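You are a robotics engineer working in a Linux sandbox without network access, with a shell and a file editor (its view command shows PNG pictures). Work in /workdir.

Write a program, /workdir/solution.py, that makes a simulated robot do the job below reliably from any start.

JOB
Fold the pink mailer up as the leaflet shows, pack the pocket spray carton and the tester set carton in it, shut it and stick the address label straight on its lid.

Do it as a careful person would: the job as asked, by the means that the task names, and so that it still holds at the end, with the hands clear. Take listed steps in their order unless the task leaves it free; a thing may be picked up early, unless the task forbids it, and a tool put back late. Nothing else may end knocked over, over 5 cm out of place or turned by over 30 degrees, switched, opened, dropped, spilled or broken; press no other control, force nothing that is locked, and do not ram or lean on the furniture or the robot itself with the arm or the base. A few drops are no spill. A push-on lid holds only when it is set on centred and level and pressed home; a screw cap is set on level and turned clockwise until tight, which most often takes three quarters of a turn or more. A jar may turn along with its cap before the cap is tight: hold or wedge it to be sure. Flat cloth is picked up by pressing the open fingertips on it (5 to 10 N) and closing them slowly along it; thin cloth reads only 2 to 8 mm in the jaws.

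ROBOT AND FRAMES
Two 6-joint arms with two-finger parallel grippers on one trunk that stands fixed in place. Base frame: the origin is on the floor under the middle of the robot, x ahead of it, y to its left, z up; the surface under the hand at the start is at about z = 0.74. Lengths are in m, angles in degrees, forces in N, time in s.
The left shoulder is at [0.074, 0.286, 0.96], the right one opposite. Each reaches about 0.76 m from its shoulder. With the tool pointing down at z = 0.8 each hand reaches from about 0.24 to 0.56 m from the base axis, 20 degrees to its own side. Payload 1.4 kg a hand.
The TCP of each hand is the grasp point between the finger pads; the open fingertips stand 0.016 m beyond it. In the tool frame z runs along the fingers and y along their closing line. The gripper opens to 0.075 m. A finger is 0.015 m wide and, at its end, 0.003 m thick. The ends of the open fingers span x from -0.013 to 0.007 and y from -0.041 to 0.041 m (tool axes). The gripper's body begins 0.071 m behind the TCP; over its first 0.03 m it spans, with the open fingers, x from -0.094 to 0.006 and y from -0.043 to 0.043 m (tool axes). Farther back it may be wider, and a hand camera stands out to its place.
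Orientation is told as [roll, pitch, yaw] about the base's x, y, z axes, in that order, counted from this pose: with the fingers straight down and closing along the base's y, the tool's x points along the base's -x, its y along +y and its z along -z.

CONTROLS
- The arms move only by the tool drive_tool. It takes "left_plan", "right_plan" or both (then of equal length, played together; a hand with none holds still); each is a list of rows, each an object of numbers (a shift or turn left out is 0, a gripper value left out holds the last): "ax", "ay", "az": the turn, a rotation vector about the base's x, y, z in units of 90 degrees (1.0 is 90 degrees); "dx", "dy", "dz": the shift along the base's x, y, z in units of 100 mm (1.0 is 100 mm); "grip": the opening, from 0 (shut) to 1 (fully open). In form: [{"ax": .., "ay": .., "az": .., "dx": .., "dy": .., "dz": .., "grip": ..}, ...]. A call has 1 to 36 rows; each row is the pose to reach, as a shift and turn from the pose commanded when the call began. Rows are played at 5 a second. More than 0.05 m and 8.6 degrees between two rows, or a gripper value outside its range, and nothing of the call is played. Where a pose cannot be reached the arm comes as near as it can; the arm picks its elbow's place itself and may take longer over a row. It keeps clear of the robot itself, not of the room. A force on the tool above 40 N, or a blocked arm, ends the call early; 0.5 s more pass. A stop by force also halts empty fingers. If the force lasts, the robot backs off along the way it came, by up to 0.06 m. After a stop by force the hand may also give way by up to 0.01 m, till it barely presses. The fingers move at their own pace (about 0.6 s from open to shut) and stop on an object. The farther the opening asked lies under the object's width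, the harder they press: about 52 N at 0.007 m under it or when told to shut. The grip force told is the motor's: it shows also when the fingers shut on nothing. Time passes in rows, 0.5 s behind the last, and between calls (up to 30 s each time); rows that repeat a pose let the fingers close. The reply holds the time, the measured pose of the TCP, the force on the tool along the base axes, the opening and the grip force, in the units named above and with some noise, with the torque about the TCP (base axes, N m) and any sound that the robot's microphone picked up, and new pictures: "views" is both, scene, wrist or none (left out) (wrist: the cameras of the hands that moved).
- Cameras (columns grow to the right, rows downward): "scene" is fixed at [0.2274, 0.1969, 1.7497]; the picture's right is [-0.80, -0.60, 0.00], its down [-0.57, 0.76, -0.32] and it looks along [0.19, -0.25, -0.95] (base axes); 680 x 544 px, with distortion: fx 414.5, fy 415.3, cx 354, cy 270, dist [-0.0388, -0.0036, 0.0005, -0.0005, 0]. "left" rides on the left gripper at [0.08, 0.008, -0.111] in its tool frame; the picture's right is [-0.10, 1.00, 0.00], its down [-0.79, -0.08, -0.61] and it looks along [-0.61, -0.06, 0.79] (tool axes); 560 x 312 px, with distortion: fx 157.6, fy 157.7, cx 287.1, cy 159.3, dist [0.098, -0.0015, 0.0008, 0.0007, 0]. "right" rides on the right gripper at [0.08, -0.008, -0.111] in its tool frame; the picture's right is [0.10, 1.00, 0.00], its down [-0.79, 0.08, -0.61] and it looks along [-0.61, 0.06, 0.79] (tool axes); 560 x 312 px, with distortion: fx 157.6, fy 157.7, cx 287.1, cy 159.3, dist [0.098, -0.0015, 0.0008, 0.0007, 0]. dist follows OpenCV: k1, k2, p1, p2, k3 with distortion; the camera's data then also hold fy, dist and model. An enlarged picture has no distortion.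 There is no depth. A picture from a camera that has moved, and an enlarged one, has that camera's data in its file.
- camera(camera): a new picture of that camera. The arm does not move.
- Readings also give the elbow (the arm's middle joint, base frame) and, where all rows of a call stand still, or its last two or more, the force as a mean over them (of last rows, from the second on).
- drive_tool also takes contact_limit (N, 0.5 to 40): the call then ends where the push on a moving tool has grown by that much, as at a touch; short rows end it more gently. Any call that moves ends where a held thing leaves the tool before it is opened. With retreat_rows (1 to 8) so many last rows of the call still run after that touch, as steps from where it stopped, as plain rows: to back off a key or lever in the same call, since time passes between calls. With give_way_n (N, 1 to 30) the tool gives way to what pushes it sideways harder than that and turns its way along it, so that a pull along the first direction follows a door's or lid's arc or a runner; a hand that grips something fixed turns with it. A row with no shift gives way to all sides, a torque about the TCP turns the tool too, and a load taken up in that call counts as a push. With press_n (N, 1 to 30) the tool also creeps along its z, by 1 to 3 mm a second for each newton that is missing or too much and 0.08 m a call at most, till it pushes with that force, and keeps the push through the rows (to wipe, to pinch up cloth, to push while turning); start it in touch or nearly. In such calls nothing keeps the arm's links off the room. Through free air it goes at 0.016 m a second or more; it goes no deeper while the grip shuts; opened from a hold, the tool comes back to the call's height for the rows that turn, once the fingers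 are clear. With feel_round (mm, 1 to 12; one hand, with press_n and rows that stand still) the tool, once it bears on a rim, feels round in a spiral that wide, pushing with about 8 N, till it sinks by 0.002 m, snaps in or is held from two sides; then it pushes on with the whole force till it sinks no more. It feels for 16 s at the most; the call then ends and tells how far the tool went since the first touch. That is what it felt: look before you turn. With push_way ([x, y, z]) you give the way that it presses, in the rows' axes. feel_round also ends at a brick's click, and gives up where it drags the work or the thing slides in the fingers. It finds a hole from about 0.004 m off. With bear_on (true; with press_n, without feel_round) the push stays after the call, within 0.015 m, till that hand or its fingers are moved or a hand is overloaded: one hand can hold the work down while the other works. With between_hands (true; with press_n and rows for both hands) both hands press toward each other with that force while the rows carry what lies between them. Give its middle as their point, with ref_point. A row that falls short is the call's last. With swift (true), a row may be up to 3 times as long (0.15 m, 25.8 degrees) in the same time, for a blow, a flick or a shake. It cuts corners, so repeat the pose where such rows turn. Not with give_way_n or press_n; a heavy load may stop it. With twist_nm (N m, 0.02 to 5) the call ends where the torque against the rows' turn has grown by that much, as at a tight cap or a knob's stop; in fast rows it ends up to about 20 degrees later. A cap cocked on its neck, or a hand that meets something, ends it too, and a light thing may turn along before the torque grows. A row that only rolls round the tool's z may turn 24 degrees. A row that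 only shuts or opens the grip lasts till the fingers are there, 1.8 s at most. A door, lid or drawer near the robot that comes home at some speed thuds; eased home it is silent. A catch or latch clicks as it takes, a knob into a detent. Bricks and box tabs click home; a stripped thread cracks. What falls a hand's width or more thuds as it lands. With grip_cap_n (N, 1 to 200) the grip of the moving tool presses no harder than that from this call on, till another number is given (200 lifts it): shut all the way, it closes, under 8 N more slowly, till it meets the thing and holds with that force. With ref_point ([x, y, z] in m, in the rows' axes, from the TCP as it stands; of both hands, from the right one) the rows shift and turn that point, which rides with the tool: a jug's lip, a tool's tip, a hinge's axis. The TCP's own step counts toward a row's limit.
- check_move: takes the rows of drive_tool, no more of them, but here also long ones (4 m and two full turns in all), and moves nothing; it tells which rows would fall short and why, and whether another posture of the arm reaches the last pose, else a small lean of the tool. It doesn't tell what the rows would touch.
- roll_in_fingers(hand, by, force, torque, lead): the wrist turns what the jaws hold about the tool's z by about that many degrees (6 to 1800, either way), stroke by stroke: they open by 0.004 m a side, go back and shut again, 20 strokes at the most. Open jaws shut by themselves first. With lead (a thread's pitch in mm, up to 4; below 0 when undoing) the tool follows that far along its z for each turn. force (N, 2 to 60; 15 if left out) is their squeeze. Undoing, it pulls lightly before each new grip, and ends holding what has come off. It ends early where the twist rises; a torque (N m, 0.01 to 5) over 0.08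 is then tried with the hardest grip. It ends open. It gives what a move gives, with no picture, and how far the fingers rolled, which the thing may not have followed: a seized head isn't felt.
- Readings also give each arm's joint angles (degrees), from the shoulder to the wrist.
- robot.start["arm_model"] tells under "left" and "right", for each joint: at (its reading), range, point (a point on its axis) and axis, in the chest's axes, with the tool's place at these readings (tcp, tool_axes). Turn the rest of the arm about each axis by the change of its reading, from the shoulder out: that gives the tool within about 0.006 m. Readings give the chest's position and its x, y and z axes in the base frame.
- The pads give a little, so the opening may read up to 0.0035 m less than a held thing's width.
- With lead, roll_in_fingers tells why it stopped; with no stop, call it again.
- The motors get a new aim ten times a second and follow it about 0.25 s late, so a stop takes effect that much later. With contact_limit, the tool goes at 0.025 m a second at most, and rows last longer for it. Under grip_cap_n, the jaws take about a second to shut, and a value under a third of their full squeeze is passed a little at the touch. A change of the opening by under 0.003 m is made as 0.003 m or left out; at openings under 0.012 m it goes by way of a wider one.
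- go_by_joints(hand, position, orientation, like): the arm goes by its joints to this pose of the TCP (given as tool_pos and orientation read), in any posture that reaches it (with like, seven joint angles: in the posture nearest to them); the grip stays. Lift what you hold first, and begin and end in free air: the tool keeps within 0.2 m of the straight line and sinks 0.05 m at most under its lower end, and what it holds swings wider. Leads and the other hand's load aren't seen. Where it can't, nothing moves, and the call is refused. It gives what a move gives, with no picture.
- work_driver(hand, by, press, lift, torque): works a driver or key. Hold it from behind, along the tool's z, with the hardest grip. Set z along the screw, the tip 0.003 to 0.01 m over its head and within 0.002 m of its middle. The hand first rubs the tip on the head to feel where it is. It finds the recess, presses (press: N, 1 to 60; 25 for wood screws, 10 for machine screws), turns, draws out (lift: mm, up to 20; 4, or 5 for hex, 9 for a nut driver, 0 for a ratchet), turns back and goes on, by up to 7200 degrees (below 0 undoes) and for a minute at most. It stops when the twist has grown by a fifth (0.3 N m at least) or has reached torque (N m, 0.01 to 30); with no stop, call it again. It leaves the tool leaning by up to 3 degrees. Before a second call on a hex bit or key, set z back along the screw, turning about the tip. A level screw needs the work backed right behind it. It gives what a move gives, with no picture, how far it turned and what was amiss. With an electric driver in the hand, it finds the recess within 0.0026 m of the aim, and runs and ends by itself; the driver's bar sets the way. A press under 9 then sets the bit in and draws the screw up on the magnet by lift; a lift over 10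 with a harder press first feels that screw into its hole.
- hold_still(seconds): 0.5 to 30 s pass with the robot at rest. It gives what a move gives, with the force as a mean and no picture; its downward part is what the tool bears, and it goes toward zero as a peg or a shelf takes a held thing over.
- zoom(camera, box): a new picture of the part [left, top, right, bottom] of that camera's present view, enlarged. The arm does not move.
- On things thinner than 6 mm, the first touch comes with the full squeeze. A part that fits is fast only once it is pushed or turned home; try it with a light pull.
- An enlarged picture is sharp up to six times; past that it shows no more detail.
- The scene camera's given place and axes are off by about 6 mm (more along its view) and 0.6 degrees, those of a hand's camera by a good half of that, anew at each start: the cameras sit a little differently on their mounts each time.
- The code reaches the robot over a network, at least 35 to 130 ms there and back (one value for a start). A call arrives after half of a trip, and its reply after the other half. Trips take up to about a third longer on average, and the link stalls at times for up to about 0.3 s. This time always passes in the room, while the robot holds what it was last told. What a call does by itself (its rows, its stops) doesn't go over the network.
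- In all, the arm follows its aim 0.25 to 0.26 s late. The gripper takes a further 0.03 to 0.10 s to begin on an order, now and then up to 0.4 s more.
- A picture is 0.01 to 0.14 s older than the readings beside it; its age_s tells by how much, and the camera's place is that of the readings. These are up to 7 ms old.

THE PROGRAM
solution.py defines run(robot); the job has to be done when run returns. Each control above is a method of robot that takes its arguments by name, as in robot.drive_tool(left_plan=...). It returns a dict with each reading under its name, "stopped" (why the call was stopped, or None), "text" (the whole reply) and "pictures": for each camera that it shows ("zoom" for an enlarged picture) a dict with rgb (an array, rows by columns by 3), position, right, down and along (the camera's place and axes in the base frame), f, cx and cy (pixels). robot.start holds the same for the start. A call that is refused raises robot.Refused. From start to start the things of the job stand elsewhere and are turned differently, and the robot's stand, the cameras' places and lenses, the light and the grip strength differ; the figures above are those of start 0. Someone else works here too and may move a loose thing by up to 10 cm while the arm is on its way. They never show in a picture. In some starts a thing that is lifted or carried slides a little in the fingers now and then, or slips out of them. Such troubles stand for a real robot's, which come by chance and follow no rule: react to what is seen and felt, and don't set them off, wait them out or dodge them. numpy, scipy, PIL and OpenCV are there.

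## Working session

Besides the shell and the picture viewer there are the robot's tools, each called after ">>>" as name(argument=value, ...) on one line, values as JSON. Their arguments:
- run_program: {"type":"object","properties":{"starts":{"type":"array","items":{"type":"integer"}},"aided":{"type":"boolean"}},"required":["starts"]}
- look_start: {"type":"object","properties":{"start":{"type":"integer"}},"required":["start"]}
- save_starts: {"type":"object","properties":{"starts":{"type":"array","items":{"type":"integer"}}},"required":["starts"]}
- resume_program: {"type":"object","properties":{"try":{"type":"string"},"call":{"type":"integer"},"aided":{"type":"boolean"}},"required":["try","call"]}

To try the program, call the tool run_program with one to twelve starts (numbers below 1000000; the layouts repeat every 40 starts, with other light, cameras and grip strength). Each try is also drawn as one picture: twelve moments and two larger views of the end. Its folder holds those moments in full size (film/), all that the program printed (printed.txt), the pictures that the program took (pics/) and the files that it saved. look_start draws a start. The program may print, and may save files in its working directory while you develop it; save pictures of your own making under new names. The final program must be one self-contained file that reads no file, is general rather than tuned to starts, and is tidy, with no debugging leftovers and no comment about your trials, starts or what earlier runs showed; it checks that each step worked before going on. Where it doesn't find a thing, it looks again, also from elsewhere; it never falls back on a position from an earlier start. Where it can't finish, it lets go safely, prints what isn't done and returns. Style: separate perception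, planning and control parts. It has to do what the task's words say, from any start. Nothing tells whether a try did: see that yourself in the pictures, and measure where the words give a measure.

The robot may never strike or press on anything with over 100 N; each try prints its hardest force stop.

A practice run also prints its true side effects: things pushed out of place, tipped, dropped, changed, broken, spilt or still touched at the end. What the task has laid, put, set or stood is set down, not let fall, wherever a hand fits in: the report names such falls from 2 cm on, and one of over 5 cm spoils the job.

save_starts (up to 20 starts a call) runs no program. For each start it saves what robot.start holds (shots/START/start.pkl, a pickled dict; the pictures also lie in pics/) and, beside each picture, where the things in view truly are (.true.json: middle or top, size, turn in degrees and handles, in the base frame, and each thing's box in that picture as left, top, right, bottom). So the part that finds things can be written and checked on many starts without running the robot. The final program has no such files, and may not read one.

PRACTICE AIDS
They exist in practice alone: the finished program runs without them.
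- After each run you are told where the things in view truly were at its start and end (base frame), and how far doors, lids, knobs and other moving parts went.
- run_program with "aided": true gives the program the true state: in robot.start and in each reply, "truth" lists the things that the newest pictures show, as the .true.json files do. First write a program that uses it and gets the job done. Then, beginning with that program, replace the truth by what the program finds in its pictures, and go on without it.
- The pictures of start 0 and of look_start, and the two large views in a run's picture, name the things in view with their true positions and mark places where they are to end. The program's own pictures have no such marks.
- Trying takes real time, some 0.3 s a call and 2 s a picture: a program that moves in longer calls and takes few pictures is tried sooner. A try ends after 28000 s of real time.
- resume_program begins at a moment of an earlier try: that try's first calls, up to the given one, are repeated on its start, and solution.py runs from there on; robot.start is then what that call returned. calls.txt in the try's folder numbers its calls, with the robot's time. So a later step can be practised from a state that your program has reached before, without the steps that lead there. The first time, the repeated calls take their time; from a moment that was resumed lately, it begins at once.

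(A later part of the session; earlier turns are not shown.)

```bash
cd /workdir && cat src/a_base.py && sed -n 1,260p src/c_see.py
```

```text
"""Fold the pink mailer, pack both cartons, shut it and stick the label on its lid.

All lengths inside the program are millimetres and all angles degrees.
Mailer axes: u to the right, v from the front wall towards the lid, w upwards.
"""
import re
from contextlib import contextmanager, suppress

import cv2
import numpy as np
from scipy.spatial import ConvexHull, cKDTree
from scipy.spatial.transform import Rotation

# ============================================================== geometry

TABLE = 740.0
HANDS = ('left', 'right')
SIDE = {'left': 1, 'right': -1}
OTHER = {'left': 'right', 'right': 'left'}
MARK = {'left': '-', 'right': '+'}
DOWN = np.diag([-1.0, 1.0, -1.0])


class Failure(Exception):
    """A step that could not be made to work."""


def require(condition, complaint):
    if not condition:
        raise Failure(complaint)


def vec(*parts):
    return np.array(parts, float)


def unit(v):
    v = np.asarray(v, float)
    return v / np.linalg.norm(v)


def sind(angle):
    return np.sin(np.radians(angle))


def cosd(angle):
    return np.cos(np.radians(angle))


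def wrap(angle, period=360):
    return (angle + period / 2) % period - period / 2


def turn(rotvec):
    """Rotation matrix of a rotation vector given in degrees."""
    return cv2.Rodrigues(np.radians(np.asarray(rotvec, float)))[0]


def turn_of(matrix):
    return Rotation.from_matrix(matrix).as_rotvec(degrees=True)


def pose(position=(0, 0, 0), rotation=np.eye(3)):
    out = np.eye(4)
    out[:3, :3], out[:3, 3] = rotation, position
    return out


def about(point, rotvec):
    """The rigid motion that turns about an axis through a point."""
    rotation = turn(rotvec)
    return pose(point - rotation @ point, rotation)


def flat_pose(x, y, yaw):
    return pose((x, y, TABLE), turn((0, 0, yaw)))


def yaw_of(frame):
    return np.degrees(np.arctan2(frame[1, 0], frame[0, 0]))


def apart(first, second, lever=100):
    """How far two level poses differ, a turn counted at the end of a lever."""
    return np.hypot(np.linalg.norm((first - second)[:2, 3]),
                    lever * np.radians(wrap(yaw_of(first) - yaw_of(second))))


def inverse(frame):
    return pose(-frame[:3, :3].T @ frame[:3, 3], frame[:3, :3].T)


def apply(frame, points):
    """Points taken into a frame's parent; a stack of frames gives a stack of results."""
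    points = np.asarray(points, float)
    origin = frame[..., :3, 3] if frame.ndim == 2 or points.ndim == 1 else frame[..., None, :3, 3]
    return points @ np.swapaxes(frame[..., :3, :3], -1, -2) + origin


def dot(a, b):
    return (a * b).sum(-1)


def arc(centre, radius, first, last, count):
    return [(centre[0] + radius * cosd(a), centre[1] + radius * sind(a))
            for a in np.linspace(first, last, count)]


def along_edges(polygon, spacing):
    """Evenly spaced points on a polygon's edges, with the direction of their edge."""
    points, ways = [], []
    for a, b in zip(polygon, np.roll(polygon, -1, 0)):
        count = max(1, round(np.linalg.norm(b - a) / spacing))
        points += [a + (b - a) * (k + 0.5) / count for k in range(count)]
        ways += [unit(b - a)] * count
    return np.array(points), np.array(ways)


# ============================================================== the mailer's shape

CARD = 1.6
HALF_U, HALF_V = 87.0, 51.3
WALL = 58.5
EAR_U, WING_U = 84.2, 77.2
TOP_U, INNER_U, FLAP_END = 145.5, 151.4, 208.3
LID_V, TUCK_V, TUCK_END = 109.7, 209.4, 262.5


class Panel:
    """One flat piece of the blank and the crease that joins it to its parent."""

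    def __init__(self, parent, pivot, axis, outline):
        self.parent = parent
        self.pivot, self.axis = vec(*pivot, CARD / 2), vec(*axis, 0)
        self.outline = np.array([(u, v, CARD / 2) for u, v in outline])


def mailer_panels():
    """The panels by name; '+' marks those on the +u side and '-' those opposite."""
    def both_sides(half):
        return half + [(-u, v) for u, v in half[::-1]]

    panels = {
        'base': Panel(None, (0, 0), (0, 0), both_sides([(HALF_U, -HALF_V), (HALF_U, HALF_V)])),
        'front': Panel('base', (0, -HALF_V), (-1, 0), both_sides(
            arc((0, -LID_V), 11, 75, 0, 4) + [(85, -LID_V), (85, -HALF_V)])),
        'back': Panel('base', (0, HALF_V), (1, 0), both_sides([(85, HALF_V), (85, LID_V)])),
        'lid': Panel('back', (0, LID_V), (1, 0), both_sides([(78, LID_V), (78, TUCK_V)])),
        'tuck': Panel('lid', (0, TUCK_V), (1, 0), both_sides(
            [(73, TUCK_V)] + arc((53, TUCK_END - 20), 20, 0, 90, 5)))}
    ear = [(EAR_U, 54), (127, 54), (131.3, 58), (131.3, 92), (106, 107), (EAR_U, 108.5)]
    wing = [(WING_U, 112.5), (86, 114), (92, 116.5), (102, 123.3), (113, 134.7), (122, 146.7),
            (127.3, 155.5), (127.3, 187), (WING_U, 204.5)]
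    for mark, s in (('+', 1), ('-', -1)):
        def add(name, parent, outline):
            panels[name + mark] = Panel(parent, (s * outline[0][0], 0), (0, -s),
                                        [(s * u, v) for u, v in outline])

        def strip(u0, v0, u1, v1):
            return [(u0, -v0), (u1, -v1), (u1, v1), (u0, v0)]

        add('front ear', 'front', [(u, -v) for u, v in ear])
        add('back ear', 'back', ear)
        add('outer', 'base', strip(HALF_U, 52.5, TOP_U, 52.5))
        add('top', 'outer' + mark, strip(TOP_U, 48.7, INNER_U, 48.7))
        add('inner', 'top' + mark, strip(INNER_U, 48.3, FLAP_END, 45.5))
        add('wing', 'lid', wing)
    return panels


PANELS = mailer_panels()
CREASES = [name for name in PANELS if name != 'base']


def panel_frames(base, folds):
    """For each panel, the motion that takes it from the flat blank to its folded place."""
    frames = {'base': base}
    for name in CREASES:
        panel = PANELS[name]
        angle = folds.get(name, 0)
        frames[name] = frames[panel.parent]
        if angle:
            frames[name] = frames[name] @ about(panel.pivot, panel.axis * angle)
    return frames


# ============================================================== the other things' shapes
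# Label axes: u across, v along it from the free end to the far end, origin at its middle.

CARTONS = {'spray': vec(95, 52, 18), 'tester': vec(82, 46, 17)}
LABEL = vec(60, 80)
FEEDER = vec(120, 118, 75)
FEEDER_BEHIND_LABEL = 43.0


# ============================================================== perception: pictures

GREEN, PINK, GREY = vec(-0.24, -0.16), vec(0.30, 0.04), vec(0, 0)
TABLE_LIGHT = 4.3


def hues(rgb, gains=1.0):
    """Redness, blueness and lightness as logarithms, and red less green."""
    soft = cv2.GaussianBlur(np.asarray(rgb, np.float32), (0, 0), 0.7)
    red, green, blue = np.moveaxis((soft + 5) * np.float32(gains), 2, 0)
    return np.log(red / green), np.log(blue / green), np.log((red + green + blue) / 3), red - green


def white_balance(rgb):
    """Gains that bring the green table, the pink blank and grey things to their usual colours."""
    redness, blueness, light, _ = hues(rgb)
    casts = np.arange(-0.4, 0.41, 0.01)
    score = 0
    for hue in (GREEN, PINK, GREY):
        counts = np.histogram2d(redness.ravel(), blueness.ravel(), casts + hue[:, None])[0]
        score = score + np.log(cv2.GaussianBlur(counts, (0, 0), 2) + 3)
    red, blue = casts[list(np.unravel_index(score.argmax(), score.shape))] + GREEN
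    table = np.hypot(redness - red, blueness - blue) < 0.07
    if not table.any():
        return np.ones(3)
    red, blue, bright = (np.median(image[table]) for image in (redness, blueness, light))
    return np.exp(TABLE_LIGHT - bright + vec(GREEN[0] - red, 0, GREEN[1] - blue))


class View:
    """A picture, the place of its camera and the colours that tell things apart."""

    def __init__(self, picture, gains):
        self.rgb = np.asarray(picture['rgb'])
        axes = np.stack([picture['right'], picture['down'], picture['along']], 1)
        self.told = pose(vec(*picture['position']) * 1000, Rotation.from_matrix(axes).as_matrix())
        self.frame = self.told
        self.focal = vec(picture['f'], picture.get('fy', picture['f']))
        self.centre = vec(picture['cx'], picture['cy'])
        self.distortion = picture.get('dist')
        self.hand = self.reading = self.gap = None
        redness, blueness, self.light, self.flush = hues(self.rgb, gains)
        violet = blueness > 0.1 + 0.6 * redness
        plain = (redness > -0.13) & (redness < 0.15)
        paper = cv2.morphologyEx(np.uint8(plain & (self.light > 4.75)), cv2.MORPH_CLOSE, np.ones((7, 7))) > 0
        self.colours = {
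            'green': (redness < -0.13) & (blueness < -0.03) & (self.light > 3.3),
            'pink': (redness > 0.17) & (blueness > -0.22) & ~violet & (self.light > 3.3),
            'purple': (redness > 0.1) & violet & (self.light > 3.8),
            'orange': (redness > 0.25) & (blueness < -0.35) & (self.light > 3.8),
            'white': plain & paper,
            'dim': ~paper & (self.light < 4.6),
            'dark': plain & ~paper & (self.light < 4.6)}
        self.clear = np.ones(self.light.shape, np.uint8)

    def project(self, points, frame=None):
        local = apply(inverse(self.frame if frame is None else frame), points)
        x, y = np.moveaxis(local[..., :2] / np.maximum(local[..., 2:], 5), -1, 0)
        if self.distortion is not None:
            k1, k2, p1, p2 = self.distortion[:4]
            r2 = np.minimum(x * x + y * y, 6)
            scale = 1 + k1 * r2 + k2 * r2 * r2
            x, y = (x * scale + 2 * p1 * x * y + p2 * (r2 + 2 * x * x),
                    y * scale + p1 * (r2 + 2 * y * y) + 2 * p2 * x * y)
        return np.stack([x, y], -1) * self.focal + self.centre

    def depth(self, points):
        return (points - self.frame[:3, 3]) @ self.frame[:3, 2]

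    def box_round(self, points, border=6):
        pixels = self.project(points)
        size = vec(*self.light.shape[::-1])
        return [*np.clip(pixels.min(0) - border, 0, size - 20),
                *np.clip(pixels.max(0) + border, 20, size)]

    def cover(self, polygons):
        """The pixels that polygons in the room cover."""
        mask = np.zeros(self.light.shape, np.uint8)
        for polygon in polygons:
            if self.depth(polygon).max() > 20:
                cv2.fillPoly(mask, [np.round(self.project(polygon) * 8).astype(np.int32)], 1, shift=3)
        return mask

    def hide_behind(self, centres, radii):
        """Leave out what these balls hide."""
        ahead = self.depth(centres) > radii
        rays = centres[ahead] - self.frame[:3, 3]
        first = np.cross(rays, self.frame[:3, 0])
        axes = np.stack([first, np.cross(rays, first)], 1)
        axes *= radii[ahead, None, None] / np.linalg.norm(axes, axis=2, keepdims=True)
        self.clear &= 1 - self.cover(centres[ahead, None] + arc((0, 0), 1.1, 0, 324, 10) @ axes)

    def background(self, colour):
        """Where there is surely no thing of this colour."""
        others = {'white': ('pink', 'dim'), 'pink': ('white',)}.get(colour, ('pink',))
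        return np.any([self.colours[other] for other in ('green', *others)], 0)

    def votes(self, colour):
        return (np.float32(self.colours[colour]) - self.background(colour)) * self.clear

    def read(self, image, points):
        """The image's values at points in the room; zero where they are out of sight."""
        return sample(image, self.project(points)) * (self.depth(points) > 20)


def sample(image, pixels):
    pixels = np.asarray(pixels, np.float32)
    if not pixels.size:
        return pixels[..., 0]
    grid = pixels.reshape(-1, 1, 2) if pixels.ndim < 3 else pixels
    return cv2.remap(np.float32(image), grid, None, cv2.INTER_LINEAR).reshape(pixels.shape[:-1])


def level_grid(low, high, cell, height):
    """Points on a level plane, x down the rows and y along the columns."""
    return np.stack(np.meshgrid(np.arange(low[0], high[0], cell), np.arange(low[1], high[1], cell),
                                [height], indexing='ij'), -1)[:, :, 0]


def nudge(values, centre=vec(0, 0, 0)):
    """A small rigid motion: three shifts, then three turns about a centre."""
    return pose(values[:3]) @ about(centre, values[3:6])


def flat_shift(values):
    return pose((values[0], values[1], 0), turn((0, 0, values[2])))


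def solve(misfit, start, spread, scale=np.inf, rounds=3):
    """Robust least squares with a Gaussian prior. Gives the values and their information."""
    values = np.array(start, float)
    weights = np.asarray(spread, float) ** -2
    for _ in range(rounds):
        errors = misfit(values)
        slopes = np.stack([(misfit(values + step) - errors) / 0.02
                           for step in np.eye(len(values)) * 0.02], 1)
        trusted = slopes.T / (1 + (errors / scale) ** 2)
        information = trusted @ slopes + np.diag(weights)
        values -= np.linalg.solve(information, trusted @ errors + weights * values)
    return values, information


# ============================================================== perception: things

CELL = 4.0
WORK_AREA = vec(130, -620), vec(780, 520)


class Face:
    """A flat polygon with points along its edges and all over it."""

    def __init__(self, outline):
        self.outline = outline = np.array(outline, float)
        self.edge, self.ways = along_edges(outline, 4)
        self.middle = outline.mean(0)
        axes = np.linalg.svd(outline - self.middle)[2]
        self.axes, self.normal = axes[:2], axes[2]
        self.hull = ConvexHull((outline - self.middle) @ self.axes.T).equations
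        size = abs(outline - self.middle).max() * 1.5
        grid = self.middle + level_grid((-size, -size), (size, size), CELL, 0).reshape(-1, 3) @ axes
        self.spots = grid[self.holds(grid)]

    def holds(self, points):
        flat = (points - self.middle) @ self.axes.T
        return (flat @ self.hull[:, :2].T + self.hull[:, 2] < 0).all(1)

    def hides(self, eye, points):
        here, there = (eye - self.middle) @ self.normal, (points - self.middle) @ self.normal
        crossing = eye + (points - eye) * (here / (here - there + 1e-9))[:, None]
        return (there * np.sign(here) < -CARD) & self.holds(crossing)


class Shape:
    """What a thing looks like: faces of one colour, which folds may move."""

    def __init__(self, colour, outlines, thickness=0.0, frames=None):
        self.colour, self.thickness = colour, thickness
        self.faces = {name: Face(outline) for name, outline in outlines.items()}
        self.frames = frames or (lambda base, folds: dict.fromkeys(outlines, base))

    @classmethod
    def slab(cls, colour, size):
        top = np.array([(-1, -1, 1), (1, -1, 1), (1, 1, 1), (-1, 1, 1)]) * size * (0.5, 0.5, 1)
        outlines = {'top': top}
        for k in range(4 if size[2] else 0):
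            outlines[k] = [top[k - 1], top[k], top[k] * (1, 1, 0), top[k - 1] * (1, 1, 0)]
        return cls(colour, outlines)

    def points(self, part, base, folds):
        return np.vstack([apply(frame, getattr(self.faces[name], part))
                          for name, frame in self.frames(base, folds).items()])

    def silhouette(self, view, frames):
        return view.cover(apply(frames[name], face.edge) for name, face in self.faces.items())


MAILER = Shape('pink', {name: panel.outline for name, panel in PANELS.items()}, CARD, panel_frames)
SHAPES = {'spray': Shape.slab('purple', CARTONS['spray']), 'tester': Shape.slab('orange', CARTONS['tester']),
          'label': Shape.slab('white', vec(*LABEL, 0))}


def around(base, reach):
    return base[:2, 3] - reach, base[:2, 3] + reach


def search(views, shape, yaws, area=WORK_AREA, height=TABLE, folds={}):
    """Rough pose of a level thing by the votes of its colour, and how well it matches (up to 1)."""
    spots = shape.points('spots', np.eye(4), folds)
    weights = np.ones(len(spots))
    if np.ptp(spots[:, 2]) < 20:
        near = level_grid(spots.min(0) - 30, spots.max(0) + 30, CELL, spots[:, 2].max()).reshape(-1, 3)
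        halo = near[abs(cKDTree(spots[:, :2]).query(near[:, :2])[0] - 16) < 8]
        spots, weights = np.vstack([spots, halo]), np.append(weights, [-0.5] * len(halo))
    levels = np.round(spots[:, 2] / 9) * 9
    half = int(np.linalg.norm(spots[:, :2], axis=1).max() / CELL) + 2
    charts = {}
    for level in np.unique(levels):
        grid = level_grid(area[0] - half * CELL, area[1] + half * CELL, CELL, height + level)
        votes = np.float32([view.read(view.votes(shape.colour), grid) for view in views])
        charts[level] = votes.sum(0) / np.maximum(abs(votes).sum(0), 1)
    best = (None, -np.inf)
    for yaw in yaws:
        cells = np.round((spots @ turn((0, 0, yaw)).T)[:, :2] / CELL).astype(int) + half
        scores = 0
        for level, chart in charts.items():
            template = np.zeros((2 * half + 1,) * 2, np.float32)
            np.add.at(template, tuple(cells[levels == level].T), weights[levels == level])
            scores = scores + cv2.matchTemplate(chart, template, cv2.TM_CCORR) / abs(weights).sum()
        if scores.max() > best[1]:
            place = area[0] + CELL * np.array(np.unravel_index(scores.argmax(), scores.shape))
            best = (pose((*place, height), turn((0, 0, yaw))), scores.max())
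    return best


def agreement(views, shape, base, folds={}):
    """How far the colours that are seen bear out a pose, from -1 to 1; near 0 if few are seen."""
    spots = shape.points('spots', base, folds)
    votes = np.array([view.read(view.votes(shape.colour), spots) for view in views])
    return votes.sum() / max(abs(votes).sum(), len(spots) / 6)


def explained(views, shape, base, folds):
    """The pixels of the thing's colour that a pose accounts for, less those of others that it covers."""
    return sum((view.votes(shape.colour) * shape.silhouette(view, shape.frames(base, folds))).sum() for view in views)


def edge_normals(view, points, ways):
    pixels = view.project(points)
    normals = (view.project(points + ways) - pixels)[:, ::-1] * (1, -1)
    return pixels, normals / (np.linalg.norm(normals, axis=1, keepdims=True) + 1e-9)


def strongest_step(steps, allowed, offsets):
    """Place and size of the best step along each search line, near ones preferred."""
    score = steps * allowed * (1 - 0.3 * abs(offsets) / offsets[-1])
    line = np.arange(len(steps))
    best = np.clip(score.argmax(1), 1, len(offsets) - 2)
    before, at, after = (steps[line, best + k] for k in (-1, 0, 1))
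```

```bash
cd /workdir && sed -n 260,520p src/c_see.py; cat dev/vb.py dev/x1.py dev/x2.py dev/lg.py dev/ed.py
```

```text
    before, at, after = (steps[line, best + k] for k in (-1, 0, 1))
    fine = np.clip(0.5 * (before - after) / np.minimum(before - 2 * at + after, -1e-6), -1, 1)
    return offsets[best] + fine * (offsets[1] - offsets[0]), score[line, best]


def match_outline(view, shape, frames, reach):
    """Where the outline really lies, within `reach` mm: for each face its points, pixels, normals."""
    mask, matches = shape.silhouette(view, frames), {}
    contrast = np.exp(view.light) if shape.colour == 'white' else view.flush
    own, other = view.colours[shape.colour], view.background(shape.colour) * view.clear
    for name, face in shape.faces.items():
        points = apply(frames[name], face.edge)
        pixels, normals = edge_normals(view, points, face.ways @ frames[name][:3, :3].T)
        outward = sample(mask, pixels - 2.5 * normals) - sample(mask, pixels + 2.5 * normals)
        used = (abs(outward) > 0.9) & (view.read(view.clear, points) > 0.99)
        if not used.any():
            continue
        points, pixels, normals = points[used], pixels[used], (normals * np.sign(outward)[:, None])[used]
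        span = int(np.clip(reach * view.focal[0] / np.median(view.depth(points)), 3, 60))
        offsets = np.arange(-span - 3, span + 3.1, 0.5)
        lines = pixels[:, None] + normals[:, None] * offsets[:, None]
        values = sample(contrast, lines)
        allowed = (sample(own, lines)[:, :-12] > 0.5) & (sample(other, lines)[:, 12:] > 0.5)
        shift, size = strongest_step(values[:, 4:-8] - values[:, 8:-4], allowed, offsets[6:-6])
        outer = np.sign(dot(view.project(points + frames[name][:3, :3] @ face.normal) - pixels, normals))
        local = face.edge[used] + outer[:, None] * face.normal * shape.thickness / 2
        found = size > 6
        if found.any():
            matches[name] = (local[found], (pixels + normals * shift[:, None])[found], normals[found])
    return matches


def fit_outline(views, shape, model, spread, reach):
    """Fit the values for which `model` gives a pose and folds.

    Gives the values, their information and the number of outline points that agree."""
    values, information, agreed = np.zeros(len(spread)), None, 0
    for part in (1, 0.75, 0.5, 0.3, 0.15, 0.1):
        frames = shape.frames(*model(values))
        matches = [(view, name, *match) for view in views
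                   for name, match in match_outline(view, shape, frames, reach * part).items()]
        if sum(len(match[2]) for match in matches) < 12:
            return values, information, 0

        def misfit(trial):
            frames = shape.frames(*model(trial))
            return np.concatenate([dot(view.project(apply(frames[name], local)) - pixels, normals)
                                   for view, name, local, pixels, normals in matches])

        scale = max(0.7, np.median(abs(misfit(values))) * 1.5, 3 * part)
        values, information = solve(misfit, values, spread, scale, rounds=2)
        agreed = int((abs(misfit(values)) < 1.5).sum())
    return values, information, agreed


def refine(views, shape, base, folds={}, loose={}, reach=14):
    """A closer pose of a thing, its folds with the `loose` ones fitted, and the points that agree."""
    def model(values):
        return base @ flat_shift(values), {**folds, **{
            name: folds.get(name, 0) + change for name, change in zip(loose, values[3:])}}

    values, _, agreed = fit_outline(views, shape, model, [reach / 4, reach / 4, reach / 8, *loose.values()], reach)
    return *model(values), agreed


def locate(views, shape, base, folds={}, loose={}):
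    """Pose and folds of a thing last known at `base`, also if it was moved; None if it isn't seen."""
    found = refine(views, shape, base, folds, loose)
    if agreement(views, shape, *found[:2]) < 0.93:
        rough = search(views, shape, yaw_of(base) + np.arange(-36, 37, 6), around(base, 124),
                       base[2, 3], folds)[0]
        other = refine(views, shape, rough, folds, loose)
        if explained(views, shape, *other[:2]) > 1.03 * explained(views, shape, *found[:2]):
            found = other
    return found[:2] if agreement(views, shape, *found[:2]) > 0.7 and found[2] >= 20 else None


def was_moved(views, shape, base, folds={}):
    """Whether pictures from close by, which may show little of a thing, speak against its pose."""
    spots = shape.points('spots', base, folds)
    votes = np.array([view.read(view.votes(shape.colour), spots) for view in views])
    found, _, agreed = refine(views, shape, base, folds)
    return (votes < 0).sum() > 0.12 * max(abs(votes).sum(), 60) or (agreed > 25 and apart(found, base, 50) > 10)


def fold_evidence(view, base, folds):
    """How well a picture bears out the mailer's shape: the area of the right colour, and its edges."""
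    frames = panel_frames(base, folds)
    pixel = view.depth(base[:3, 3]) / view.focal[0]
    area = explained([view], MAILER, base, folds) * pixel ** 2
    points = np.vstack([apply(frames[name], face.edge) for name, face in MAILER.faces.items()])
    ways = np.vstack([face.ways @ frames[name][:3, :3].T for name, face in MAILER.faces.items()])
    seen = view.read(view.clear, points) > 0.99
    for name, face in MAILER.faces.items():
        back = inverse(frames[name])
        seen &= ~face.hides(apply(back, view.frame[:3, 3]), apply(back, points))
    pixels, normals = edge_normals(view, points[seen], ways[seen])
    once = np.unique(np.round(pixels * pixel / CELL), axis=0, return_index=True)[1]
    pixels, normals = pixels[once], normals[once]
    across = sample(view.light, pixels[:, None] + normals[:, None] * np.arange(-3.0, 4)[:, None])
    steps = abs(across[:, 2:] - across[:, :-2]).max(1)
    return area / 40 + (np.minimum(steps / 0.12, 1) - 0.4).sum()


def fit_fold(view, base, folds, loose, creases, angles):
    """Pose and folds of the mailer when some creases, all alike, may stand at any of these angles."""
    fits = []
    for place, others in filter(None, [(base, folds), locate([view], MAILER, base, folds, loose)]):
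        best = max(({**others, **dict.fromkeys(creases, angle)} for angle in angles),
                   key=lambda trial: fold_evidence(view, place, trial))
        fits.append(refine([view], MAILER, place, best, loose)[:2])
    return max(fits, key=lambda fit: fold_evidence(view, *fit))


class Table:
    """The table's near and left edges, and the distance to what stands at its back."""

    LOW, HIGH, BACK = vec(60, -560), vec(900, 620), 470

    def __init__(self, views, covered):
        grid = level_grid(self.LOW, self.HIGH, CELL, TABLE)
        green = np.any([view.read(view.colours['green'], grid) > 0.9 for view in views], 0)
        free = cv2.morphologyEx(np.uint8(green), cv2.MORPH_OPEN, np.ones((3, 3)))
        self.near = grid[np.argmax(free.sum(1) > 30), 0, 0]
        self.left = grid[0, ::-1][np.argmax(free.sum(0)[::-1] > 30), 1]
        for block in covered:
            free |= block.distance(grid) < 14
        blocked = (free == 0) & (grid[..., 0] > self.BACK) & (grid[..., 1] < self.left - 10)
        blocked = cv2.morphologyEx(np.uint8(blocked), cv2.MORPH_OPEN, np.ones((21, 21)))
        self.room = CELL * (cv2.distanceTransform(1 - blocked, cv2.DIST_L2, 5)
                            - cv2.distanceTransform(blocked, cv2.DIST_L2, 5))

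    def distance(self, points):
        cells = np.clip((points[..., :2] - self.LOW) / CELL, 0, vec(*self.room.shape) - 1).astype(int)
        return self.room[cells[..., 0], cells[..., 1]] + np.maximum(points[..., 2] - TABLE, 0) / 5

    def inset(self, points):
        return np.minimum(points[..., 0] - self.near, self.left - points[..., 1])


# ============================================================== perception: the robot's own errors


def camera_place(view, tool, mount):
    on_hand = inverse(view.reading) @ view.told
    return tool @ nudge(mount, on_hand[:3, 3]) @ on_hand


def camera_from_blank(view, base):
    """Where the camera is if the flat blank lies at `base`, with its information; or None."""
    centre = base[:3, 3]
    values, information, agreed = fit_outline(
        [view], MAILER, lambda values: (inverse(nudge(values, centre)) @ base, {}),
        vec(12, 12, 12, 4, 4, 4), 30)
    return (nudge(values, centre) @ view.frame, information) if agreed >= 70 else None


def fingertip_pixels(view):
    """The outermost pixel of each open finger in a hand camera's enlarged picture."""
    on_hand = inverse(view.reading) @ view.told
    found = []
    for s in (1, -1):
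        corner = vec(3.5, s * (view.gap / 2 + 1.5), 14.5)
        guess, root = view.project([corner, corner + (0, s * 1.5, -15)], on_hand)
        dark = cv2.morphologyEx(np.uint8(view.colours['dark']), cv2.MORPH_OPEN, np.ones((3, 3)))
        labels = cv2.connectedComponents(dark)[1]
        rows, columns = np.nonzero(labels)
        near = np.hypot(columns - guess[0], rows - guess[1]) < 70
        if near.sum() < 200:
            continue
        finger = np.bincount(labels[rows[near], columns[near]]).argmax()
        pixels = np.stack([columns, rows], 1)[near & (labels[rows, columns] == finger)]
        way = unit(guess - root)
        ahead = pixels @ way
        end = pixels[ahead > ahead.max() - 4].mean(0)
        end = end + way * (ahead.max() - end @ way)
        beyond = end + np.array(arc((0, 0), 14, -70, 70, 7)) @ [way, way[::-1] * (1, -1)]
        if sample(view.colours['pink'], beyond).min() > 0.5 and np.linalg.norm(end - guess) < 45:
            found.append((corner, end))
    return found


class Survey:
    """Finds the errors of the joints and cameras from pictures of the flat blank."""

    SCENE, BLANK = vec(7, 7, 10, 0.7, 0.7, 0.7), vec(80, 80, 8)
    ARM = vec(1.2, 1.5, 1.5, 2, 2, 2, 3, 3, 3, 0.4, 0.4, 0.4)
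    PLAY = vec(1.3, 1.6, 1.0, 0.22, 0.22, 0.25)

    def __init__(self, rig):
        self.rig = rig
        self.values = np.zeros(30)
        self.placings, self.sightings, self.fingertips = [], [], []

    @property
    def blank(self):
        return self.placings[-1] @ flat_shift(self.values[-3:])

    def blank_lies_at(self, base):
        self.placings.append(base)
        self.values = np.append(self.values, (0, 0, 0))

    def forget_placing(self):
        self.sightings = [entry for entry in self.sightings if entry[1] < len(self.placings) - 1]

    def add_picture(self, view, rough=False):
        """Use a picture of the blank, `rough` if its camera's place is in doubt; False if it won't do."""
        base = self.blank
        if rough:
            base = search([view], MAILER, yaw_of(base) + np.arange(-12, 13, 4), around(base, 110))[0]
        fit = camera_from_blank(view, base)
        if fit is None:
            return False
        frame, information = fit
        covariance = np.linalg.inv(information)
        if view.hand:
            lever = np.eye(6)
            lever[:3, 3:] = np.cross(np.eye(3), view.reading[:3, 3] - base[:3, 3]) * np.pi / 180
            covariance += lever @ np.diag(self.PLAY ** 2) @ lever.T
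        whiten = np.linalg.cholesky(np.linalg.inv(covariance)).T
        self.sightings.append((view, len(self.placings) - 1, inverse(base) @ frame, whiten))
        return True

    def add_fingertips(self, view):
        self.fingertips += [(view, corner, pixel) for corner, pixel in fingertip_pixels(view)]

    @staticmethod
    def of_arm(values, hand):
        first = 6 + 12 * HANDS.index(hand)
        return values[first:first + 6], values[first + 6:first + 12]

    def misfit(self, values):
        errors = []
        for view, placing, seen, whiten in self.sightings:
            base = self.placings[placing] @ flat_shift(values[30 + 3 * placing:])
            if view.hand:
                offsets, mount = self.of_arm(values, view.hand)
                frame = camera_place(view, self.rig[view.hand].shifted(view.reading, offsets), mount)
            else:
                frame = nudge(values, view.told[:3, 3]) @ view.told
            off, centre = base @ seen @ inverse(frame), base[:3, 3]
            errors.append(whiten @ np.append(apply(off, centre) - centre, turn_of(off[:3, :3])))
        for view, corner, pixel in self.fingertips:
            on_hand = camera_place(view, np.eye(4), self.of_arm(values, view.hand)[1])
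            errors.append((view.project(corner, on_hand) - pixel) / 2)
        return np.concatenate(errors)

    def settle(self):
        spread = np.concatenate([self.SCENE, self.ARM, self.ARM] + [self.BLANK] * len(self.placings))
        self.values = solve(self.misfit, self.values, spread, scale=4, rounds=2)[0]
        for hand in HANDS:
            self.rig[hand].recalibrate(*self.of_arm(self.values, hand))
        self.rig.scene_error = nudge(self.values, self.rig.scene_place)
"""vision bench on dumped views"""
exec(open('/workdir/dev/off.py').read())
SHORT = {'front': 'F', 'back': 'B', 'lid': 'L', 'tuck': 'T', **{a + m: b + m for m in '+-' for a, b in (('front ear', 'fe'), ('back ear', 'be'), ('outer', 'o'), ('top', 't'), ('inner', 'i'), ('wing', 'w'))}}
def loadview(f):
    d = pickle.load(open(f, 'rb')); fr = d['frame']
    v = View(dict(rgb=d['rgb'], right=fr[:3, 0], down=fr[:3, 1], along=fr[:3, 2], position=fr[:3, 3] / 1000, f=d['focal'][0], fy=d['focal'][1], cx=d['centre'][0], cy=d['centre'][1], dist=d['dist']), d['gains'])
    v.clear = d['clear']; v.hand = d['hand']; d['name'] = f.split('/')[-2][:3] + ':' + f[-7:-4]
    return v, d
def allviews(pat='*'): return [loadview(f) for f in sorted(glob.glob(f'/workdir/runs/{pat}/view*.pkl'))]
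def overlay(v, sets, zoom=2, pad=25):
    pts = np.vstack([MAILER.points('outline', b, f) for b, f, c in sets]); l, t, r, bt = map(int, v.box_round(pts, pad))
    im = cv2.resize(np.clip(v.rgb[t:bt, l:r] * 1.35, 0, 255).astype(np.uint8), None, fx=zoom, fy=zoom, interpolation=cv2.INTER_CUBIC)
    for b, f, c in sets:
        if c is None: continue
        for p in (v.project(MAILER.points('edge', b, f)) - (l, t) + 0.5) * zoom - 0.5:
            if 0 <= p[0] < im.shape[1] - 1 and 0 <= p[1] < im.shape[0] - 1: im[int(round(p[1])), int(round(p[0]))] = c
    return np.ascontiguousarray(im[::-1, ::-1])
def err(d, base, folds, tol=5):
    e = inverse(d['base']) @ base
    return f'<{e[0,3]:.0f},{e[1,3]:.0f},{yaw_of(e):.0f}' + ''.join(f' {SHORT[k]}{a:.0f}/{d["folds"][k]:.0f}' for k, a in folds.items() if k in d['folds'] and abs(a - d['folds'][k]) > tol) + '>'
def run(robot):
    job = begin(robot); watch(job); phases(job); snap(job, size=110)
    if 'address label' in SEEN: log(str(SEEN['address label']))
def lab(job):
    t = SEEN['address label']; inv = inverse(true_base()); return f"la{apply(inv, LAST['gauge'][:3,:3] @ (vec(*t['centre']) * 1000) + LAST['gauge'][:3,3]).round()} y{wrap(t['yaw'] - SEEN['pink mailer']['yaw'], 180):.0f} t{t['tilt']} z{vec(*t['foot_top_z']) * 1000 - 740}"
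def run(robot):
    job = begin(robot); watch(job); arm = job.rig['right']; job.folds.update(SHUT)
    way = [stop.placed(LABEL_SPOT) for stop in job.label_grip.lay_way()]; arm.cargo = job.label_grip.label_balls()
    st(job, 'peeled', 'right'); print(lab(job)); snap(job, 'right', (180, 60, 400, 220))
    for k, s in enumerate(job.approach_mailer('right', lambda: way, True)):
        job.go('right', s)
        if k in (4, 6, 7, 8, 9, 11): st(job, f'l{k}', 'right'); print(lab(job))
        pass
    arm.cargo = NO_BALLS; trace(job, "travel"); job.press_label(); print(lab(job)); st(job, "end"); snap(job, "right", (130, 20, 450, 220)); job.stand_clear(); print(OUT, SEEN["address label"])
import sys,re
def show(run, lines=None):
    L=open(f'/workdir/runs/{run}/log.txt').read().split('\n'); o=''
    for l in L:
        l=re.sub(r"(check\(row \d+: [^(]*?(\([^)]*?)? ?){2,}(?=[!A-Zlrm]|$)",lambda m:m.group(0)[:45]+'.. ',l)
        l=re.sub(r"(!\((left|right) hand short.*?\) ){2,}",lambda m:m.group(0)[:70]+'.. ',l)
        o+= l[:int(sys.argv[2]) if len(sys.argv)>2 else 260]+(' ' if not l.startswith('[') else '\n') if not l.startswith('FAIL') else l[:330]+'\n'
    print(o)
show(sys.argv[1])
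def sub(f,a,b):
    f='/workdir/src/'+f if '/' not in f else f
    s=open(f).read(); assert s.count(a)==1,(f,a,s.count(a)); open(f,'w').write(s.replace(a,b))
def cut(f,a,b,new=''):
    """replace from marker a up to marker b (None: end of file)"""
    f='/workdir/src/'+f if '/' not in f else f
    s=open(f).read(); assert s.count(a)==1,(f,a,s.count(a)); i=s.index(a); j=len(s) if b is None else s.index(b,i+1)
    open(f,'w').write(s[:i]+new+s[j:])
def add(f,new): open('/workdir/src/'+f,'a').write(new)
```

```bash
cd /workdir && cat src/f_moves.py
```

```text
# ============================================================== planning: the folds
# These ways are lists of stops in the mailer's axes.

LID_LEFT, LID_AWAY = 0.0, -90.0
LANDING = 14
UPRIGHT = {'front': 89, 'back': 89}
GRIPS = {'front': ('front', 45, 38, 40), 'lid': ('lid', 50, 80, 40), 'tuck': ('tuck', 38, 10, 30)}


class Hinge:
    """A place on a crease, from which points are named by radius and angle."""

    def __init__(self, name, station=0.0, folds=UPRIGHT):
        panel = PANELS[name]
        frame = panel_frames(np.eye(4), folds)[panel.parent]
        self.origin = apply(frame, panel.pivot + abs(panel.axis) * station)
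        self.up = frame[:3, 2]
        self.out = frame[:3, :3] @ np.cross(UP, panel.axis)

    def ray(self, angle):
        return self.out * cosd(angle) + self.up * sind(angle)

    def at(self, radius, angle, behind=0.0):
        """The point on the flap when folded to `angle`, or so far off its outer face."""
        return self.origin + radius * self.ray(angle) + behind * self.ray(angle - 90)

    def press(self, radius, angle, rotation, moment=0.0, behind=4.0, **more):
        """Shut fingertips that push the flap to `angle` against its crease's moment (N mm)."""
        return touch(self.at(radius, angle, behind), rotation,
                     push=self.ray(angle + 90) * moment / radius, **{'speed': 70, **more})


def stance(hand, inward=0.0, forward=0.0, yaw=0.0, facing=LID_AWAY):
    """A lean of the tool in the axes of a mailer that faces a given way."""
    return turn((0, 0, -facing)) @ lean(hand, inward, forward, yaw)


def touch(point, rotation, gap=0.0, across=0.0, **more):
    return Stop(tip_at(point, rotation, across), gap, **more)


def press_on(point, rotation, force):
    """Come down gently on a point and push."""
    down = touch(point, rotation, speed=LANDING)
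    return [down.moved(UP * 14), down, down.but(push=UP * -force)]


def pinch_way(hand, place, folds):
    """Take the front wall, the lid or the tuck flap where it stands, and hold its wall upright."""
    crease, station, radius, inward = GRIPS[place]
    upright = {'front': 90, 'back': 90, 'lid': folds.get('lid', 0) * (place == 'lid')}

    def grip(state, gap, forward=0, **more):
        point = Hinge(crease, -SIDE[hand] * station, state).at(radius, state.get(crease, 0))
        rotation = turn((state.get('lid', 0) * (state is upright), 0, 0)) @ stance(hand, inward, forward, -90)
        return touch(point, rotation, gap, **more)

    around = grip(folds, 40 if place == 'front' else 60, speed=80)
    away = UP * {'front': 45, 'lid': 90, 'tuck': 60}[place]
    return [grip(folds, around.gap, 8 * (place != 'front')).moved(away), around, grip(upright, 30, speed=60),
            grip(upright, 0, rest=0.4), grip(upright, 0, push=UP * -5)]


def prise_way():
    """Lift the tuck flap's edge with a finger's pad and pinch it; then the stops that swing the lid up."""
    hinge, edge = Hinge('back'), TUCK_END - HALF_V

    def pad(radius, angle, inward, outward=0.0, onward=0.0, gap=40, **more):
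        return touch(hinge.at(radius, angle), stance('left', inward, facing=LID_LEFT), gap, gap / 2,
                     push=hinge.ray(angle) * outward + hinge.ray(angle + 90) * onward, **{'speed': 50, **more})

    outside, bite = pad(edge + 9, 0, 6, speed=LANDING), edge - 25
    return [outside.moved(UP * 14), outside, pad(edge + 9, 0, 6, 0, -3), pad(edge, 0, 6, -7, -3, speed=20),
            pad(edge, 0, 6, -6), pad(edge, 6, 6, -5, 1), pad(edge, 12, 14, -5, 1), pad(edge - 4, 14, 40, -4, 1),
            pad(edge - 12, 15, 62, -2, 1), pad(bite, 16, 68), pad(bite, 18, 68, gap=0, rest=0.6)], [
        *(pad(bite, angle, 94 - angle, 2.5, 0.6, 0, speed=80) for angle in (26, 37, 48)),
        pad(bite, 60, 36, 2.5, 0.6, 0, speed=80, rest=2), pad(bite, 42, 50, gap=0, speed=100),
        pad(bite, 24, 66, gap=0, speed=100), pad(bite, 18, 66, rest=0.4), pad(edge + 25, 15, 66, speed=100)]


def back_wall_way():
    """Slip under the raised lid and bend the back wall well beyond upright."""
    hinge = Hinge('back')

    def tip(radius, angle, inward, moment=140, **more):
        return hinge.press(radius, angle, stance('left', inward, facing=LID_LEFT), moment, **more)

    rise = [tip(*spot, speed=100) for spot in (
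        (240, 12, 52, 0), (232, 5, 48, 0), (198, 5, 48, 0), (180, 20, 56), (160, 34, 64), (125, 48, 68),
        (85, 62, 66), (52, 76, 58), (46, 90, 55))]
    return [*rise, *(tip(46, angle, 50, speed=40) for angle in (100, 110, 120, 130)),
            tip(46, 140, 45, 200, speed=40), tip(46, 148, 43, 280, speed=40, rest=10), tip(46, 135, 45, 130),
            tip(46, 120, 50, 60), tip(46, 100, 50, 0), tip(46, 70, 50, 0), tip(80, 45, 50, 0)]


def hold_down_way(hand):
    """Press on the base while the other hand bends a wall."""
    if hand == 'right':
        return press_on(vec(0, -30, CARD + 1), stance(hand, 40, facing=LID_LEFT), 18)
    return press_on(vec(-15, 20, CARD + 1), stance(hand, -8, 42, facing=LID_LEFT), 15)


def tilt_way(folds):
    """Lean the pinched lid back, so that the front wall's edge rises."""
    hinge, held = Hinge('back'), pinch_way('left', 'lid', folds)[-2]
    return [held.placed(about(hinge.origin, (to - 90, 0, 0))).but(push=hinge.ray(to) * -3, rest=0, speed=60)
            for to in np.linspace(90, folds['back'] - 36, 5)]


def front_wall_way():
    """The stops that slip the fingertips under the lifted front wall, and those that bend it."""
    hinge = Hinge('front', 22)

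    def tip(radius, angle, inward=50, moment=150, **more):
        return hinge.press(radius, angle, stance('right', inward, facing=LID_LEFT), moment,
                           **{'speed': 40, **more})

    under = [tip(radius, 0, 40, 0, behind=-height) for radius, height in ((72, 24), (68, 3), (44, 3))]
    return under, [tip(44, 15, 42, 60), tip(45, 30, 46, 100), *(tip(45, angle) for angle in range(45, 136, 15)),
                   tip(45, 154, 44, 300, rest=12), tip(45, 135, 45, 100), tip(45, 120, 50, 50),
                   tip(45, 100, 50, 0), tip(45, 70, 50, 0), tip(90, 55, 50, 0, speed=100)]


def ear_way(hand, wall):
    """Push an ear round and far beyond its place, so that it springs back to just there."""
    back = wall == 'back'
    hinge = Hinge(f'{wall} ear{MARK[hand]}', (HALF_V + 26) * (1 if back else -1))

    def tip(angle, moment=45, radius=36, behind=5, **more):
        part = np.clip(angle / 130, 0, 1)
        rotation = stance(hand, 45 + 17 * part, 35 * part if back else 12 - 5 * part)
        return hinge.press(radius, angle, rotation, moment, behind, **more).moved(UP * -8 * part)

    start = tip(0, 0, 38, 22)
    return [start.moved(UP * 45), start, tip(0, 0, 38), *map(tip, range(15, 136, 15)),
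            tip(150, rest=8), *(tip(angle, 0) for angle in (130, 110, 90, 70)),
            tip(45, 0, 50).moved(UP * 40)]


def scoop_way(hand):
    """The fingertips go under the lifted side flap. Gives stops and the mailer's lift at each."""
    hinge = Hinge('outer' + MARK[hand], -13)
    lifts = [100, 100, *range(94, 3, -10)]
    radii = [148, *np.interp(lifts[1:], (4, 80, 100), (90, 100, 114))]
    angles = [-11, *np.interp(lifts[1:], (4, 100), (42, -15))]
    return [hinge.press(radius, angle, stance(hand, 55, 10 + angle / 5), behind=0).moved(UP * lift)
            for radius, angle, lift in zip(radii, angles, lifts)], lifts


def roll_way(hand, curled=False):
    """Raise the outer wall and roll the inner wall over the ears; the last stop squeezes both together."""
    hinge = Hinge('outer' + MARK[hand], -13)

    def inner(inside, height, inward, gap, push=(0, 0), speed=40, **more):
        return touch(hinge.origin - hinge.out * inside + UP * height, stance(hand, inward, 28), gap,
                     -SIDE[hand] * gap / 2, push=UP * push[1] - hinge.out * push[0], speed=speed, **more)

    if curled:
        lead = [hinge.press(radius, angle, stance(hand, inward, 28), moment, gap=gap, across=SIDE[hand] * gap / 2)
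                for radius, angle, inward, moment, gap in ((95, 28, 60, 0, 75), (42, 28, 60, 0, 75),
                                                           (42, 60, 56, 60, 75), (42, 90, 45, 120, 66))]
    else:
        lead = [hinge.press(70, 58, stance(hand, 55, 25), 90), hinge.press(45, 70, stance(hand, 55, 28), 90),
                hinge.press(45, 92, stance(hand, 50, 28), 150), inner(-4, 92, 45, 0, (2, 0), 70),
                inner(12, 94, 45, 0, (2.5, -0.5), 70), inner(28, 86, 35, 30, (2, -1.5), 50)]
    return lead + [inner(38, 66, 22, 54, (1, -2.5), rest=0.4), inner(36, 48, 15, 48, (0, -2.5), rest=0.4),
                   inner(30, 33, 8, 38, (0, -2), rest=0.4), inner(24, 24, 0, 29, (0, -1), rest=0.4),
                   inner(14, 22, 0, 18, speed=20, rest=0.4), inner(3, 22, 0, 0, speed=60, rest=1)]


def click_way(hand):
    """Press on the double wall's top, which drives its tab home."""
    way = press_on(vec(-SIDE[hand] * (HALF_U - 5), -3, WALL + CARD), stance(hand, 12, 22, 50), 17)
    return way + [way[1], way[0].moved(UP * 20, speed=100)]


def wing_way(hand):
    hinge = Hinge('wing' + MARK[hand], LID_V + 60)

    def tip(angle, moment=70, radius=38, behind=5, **more):
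        rotation = stance(hand, 60, 35 * np.clip(angle / 130, 0, 1))
        return hinge.press(radius, angle, rotation, moment, behind, **more)

    return [tip(0, 0, 75, 32), tip(0, 0, 38, 32), tip(0, 0), *map(tip, range(15, 151, 15)),
            tip(162, rest=8), *(tip(angle, 0) for angle in (140, 115, 90, 65)), tip(45, 0, 70)]


def tuck_way(hand):
    """Turn the pinched tuck flap about its crease, then let go of it."""
    held = pinch_way(hand, 'tuck', UPRIGHT)[-2]

    def flap(angle):
        lid = -max(0, angle - 50) / 2
        return panel_frames(np.eye(4), {'back': 90, 'lid': lid, 'tuck': angle})['tuck']

    def turned(angle, **more):
        return held.placed(flap(angle) @ inverse(flap(0))).but(**{'push': UP * -2, 'rest': 0, **more})

    free = turned(50, gap=36, push=(0, 0, 0), rest=0.6)
    return [*map(turned, range(0, 81, 10)), turned(88, rest=6), turned(70), turned(50), free,
            free.moved(free.tool[:3, 2] * -60)]


def lid_way(hand, folds):
    """One finger leads the tuck flap in behind the front wall, the other presses the lid shut."""
    station, first, slack = -SIDE[hand] * 5, folds.get('lid', 0), folds['tuck']
    top = Hinge('lid', station)

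    def straddle(lid, tuck, radius, forward, inward=0.0, onward=0.0, gap=None, behind=2.5):
        lid = max(lid, first + lid / 10)
        point = Hinge('tuck', station, {**UPRIGHT, 'lid': lid}).at(radius, tuck, behind)
        gap = gap or ((point - top.origin) @ top.ray(lid + 90) - 1) / cosd(lid - forward)
        spoke = unit(top.origin - point)
        return touch(point, stance(hand, 15, forward, -90), gap, -SIDE[hand] * gap / 2, speed=40,
                     push=spoke * inward + np.cross(spoke, (1, 0, 0)) * onward)

    def press(angle, gap, forward, force, **more):
        return touch(top.at(64, angle, 1.5), stance(hand, 15, forward, -90), gap,
                     SIDE[hand] * gap / 2, push=UP * -force, speed=30, **more)

    home = [press(78, 68, 14, 3), press(90, 70, 15, 5), press(90, 70, 15, 10, rest=8),
            press(90, 70, 15, 0), press(90, 70, 15, 0).moved(UP * 70, speed=100)]
    if first > 66:
        return [press(first, 66, 20, 0).moved(UP * 30), *home]
    start = straddle(0, slack, 44, 10, gap=70, behind=22)
    return [start.moved(UP * 15), start, straddle(0, slack, 44, 10, gap=70),
            straddle(4, slack + 15, 42, 10, 1.5, 0.3, 70), straddle(6, 78, 42, 8, 3.5, 0.4, 70),
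            straddle(8, 92, 40, 6, 3.7, 0.3, 60), straddle(12, 104, 36, 6, 3.7, 0.6),
            straddle(28, 110, 35, 6, 3.2, 1.6), straddle(40, 112, 35, 8, 2, 2),
            straddle(50, 112, 35, 13, 1, 2), straddle(58, 112, 32, 21, 1, 2), straddle(66, 112, 23, 29, 1, 2),
            press(70, 60, 14, 2), *home]


# ============================================================== planning: the cartons

GRIP_DEPTH = 9.0
RESTING_HEIGHT = {'spray': CARD, 'tester': CARD + CARTONS['spray'][2]}


def carton_balls(name, held):
    """Balls in tool axes that fill a carton in the hand."""
    spots = [CARTONS[name] * (a, b, 1) / 2 - vec(a, b, 0) * 12 for a in (-1, 0, 1) for b in (-1, 1)]
    return np.c_[apply(inverse(held), spots), [14] * len(spots)]


def packed_place(name, base):
    """Where a carton is let go: just over the floor, or over the carton that went in first."""
    return base @ pose((0, -3, 13 if name == 'spray' else 24), turn((7, 0, 0)))


def setting_way(goal, held, height):
    low = Stop(goal @ held, 0, speed=40)
    return [low.moved(goal[:3, 2] * height), low]


def in_tray(name, place, base):
    corners = apply(inverse(base) @ place, SHAPES[name].faces['top'].outline)
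    return (abs(corners[:, :2]) < (HALF_U, HALF_V + 4)).all()


def plan_carry(room, name, start, goal):
    """How much room the best grip leaves, the tool in the carton's axes, and the goal either way round."""
    options = []
    for spin in (0, 180):
        for tilt in (-12, 0, 12, 24, 36):
            held = tip_at(UP * (CARTONS[name][2] - GRIP_DEPTH), turn((0, 0, spin)) @ lean('left', 0, tilt))
            for end in (goal, goal @ flat_shift((0, 0, 180))):
                tools = np.array([start @ held, end @ held])
                clearances = room.clearances(tools)
                ease = min(joint_room(room.hand, np.vstack([tools, pose(UP * 50) @ tools])).min() - 4,
                           clearances[0].min(), clearances[:, -1].min() - 15)
                options.append((min(ease, 12) - abs(tilt - 6) / 12, held, end))
    return max(options, key=lambda option: option[0])


# ============================================================== planning: the label

BITE = 13.0
LABEL_SPOT = pose((20, 0, WALL + CARD))


class LabelGrip:
    """A pinch on the label's free end by fingers that come `askew`; ways are in the label's axes."""

    LAYING_SLOPE = 48

    def __init__(self, slope, askew, flip):
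        self.slope, self.askew, self.flip = slope, askew, flip
        z = vec(sind(askew), cosd(askew), 0)
        x = np.cross(UP, z) * flip
        self.axes = np.stack([x, np.cross(z, x), z], 1)

    def at(self, v, w, slope, gap=0.0, **more):
        """The stop with the lower fingertip at this place and the label's end bent up by `slope`."""
        return touch(vec(0, v, w), turn((-slope, 0, 0)) @ self.axes, gap, -self.flip * gap / 2,
                     **{'speed': 30, **more})

    def take_way(self):
        end, slope = -LABEL[1] / 2, self.slope
        v, w = end + BITE * cosd(slope), -BITE * sind(slope)
        clear = self.at(v - 18, w - 3, slope, 40)
        return [clear.moved(UP * 40), clear, self.at(v, w, slope, 36), self.at(end + BITE - 2, -2, slope, 20),
                self.at(end + BITE, 2, slope, rest=0.8)]

    def peel_way(self):
        return [self.at(v, w, self.slope) for v, w in ((-20, 25), (-10, 50), (0, 85))]

    def label_balls(self):
        """Balls in tool axes that fill the label in the jaws."""
        spots = [(u, v, 0) for u in (-20, 0, 20) for v in (0, 20, 40, 58)]
        return np.c_[apply(inverse(self.at(0, 0, 0).tool), spots), [16] * len(spots)]

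    def lay_way(self):
        """Set the far edge down and lower the rest about it; then peel the lower finger off the glue.

        Meanwhile the upper finger holds the label on the lid."""
        free = LABEL[1] - BITE
        end = LABEL[1] / 2 - free

        def hinged(angle, lift=0):
            return self.at(LABEL[1] / 2 - free * cosd(angle), free * sind(angle) + lift, self.LAYING_SLOPE)

        def holding(gap, force, w=0, **more):
            return touch(vec(0, end + 23, w), turn((-96, 0, 0)) @ self.axes, gap, self.flip * gap / 2,
                         push=UP * -force, **{'speed': 15, **more})

        return [hinged(50, 25), hinged(50, 5), *map(hinged, (40, 25, 10, 4)),
                self.at(end, 4, self.LAYING_SLOPE, 24, rest=0.6), self.at(end - 5, 5, 72, 26), holding(30, 0, 2),
                holding(30, 7, rest=0.4), holding(56, 7, speed=8, rest=0.6), holding(56, 0),
                holding(56, 0, 40, speed=60)]


def smooth_way():
    """Press the laid label down spot by spot, from its far end on."""
    way = []
    for v in (32, 16, 0, -16, -32):
        above, down, pressed = press_on(vec(0, v, 1), stance('right', 0, 15), 7)
        way += [stop.but(gap=34) for stop in (above, down, pressed.but(rest=0.6), down, above.but(speed=60))]
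    return way


def on_lid(label):
    """Whether a label at this pose in the mailer's axes lies straight and wholly on the lid."""
    corners = apply(label, SHAPES['label'].faces['top'].outline)
    return abs(wrap(yaw_of(label), 180)) < 6 and (abs(corners[:, :2]) < (WING_U, HALF_V + 3)).all()
```

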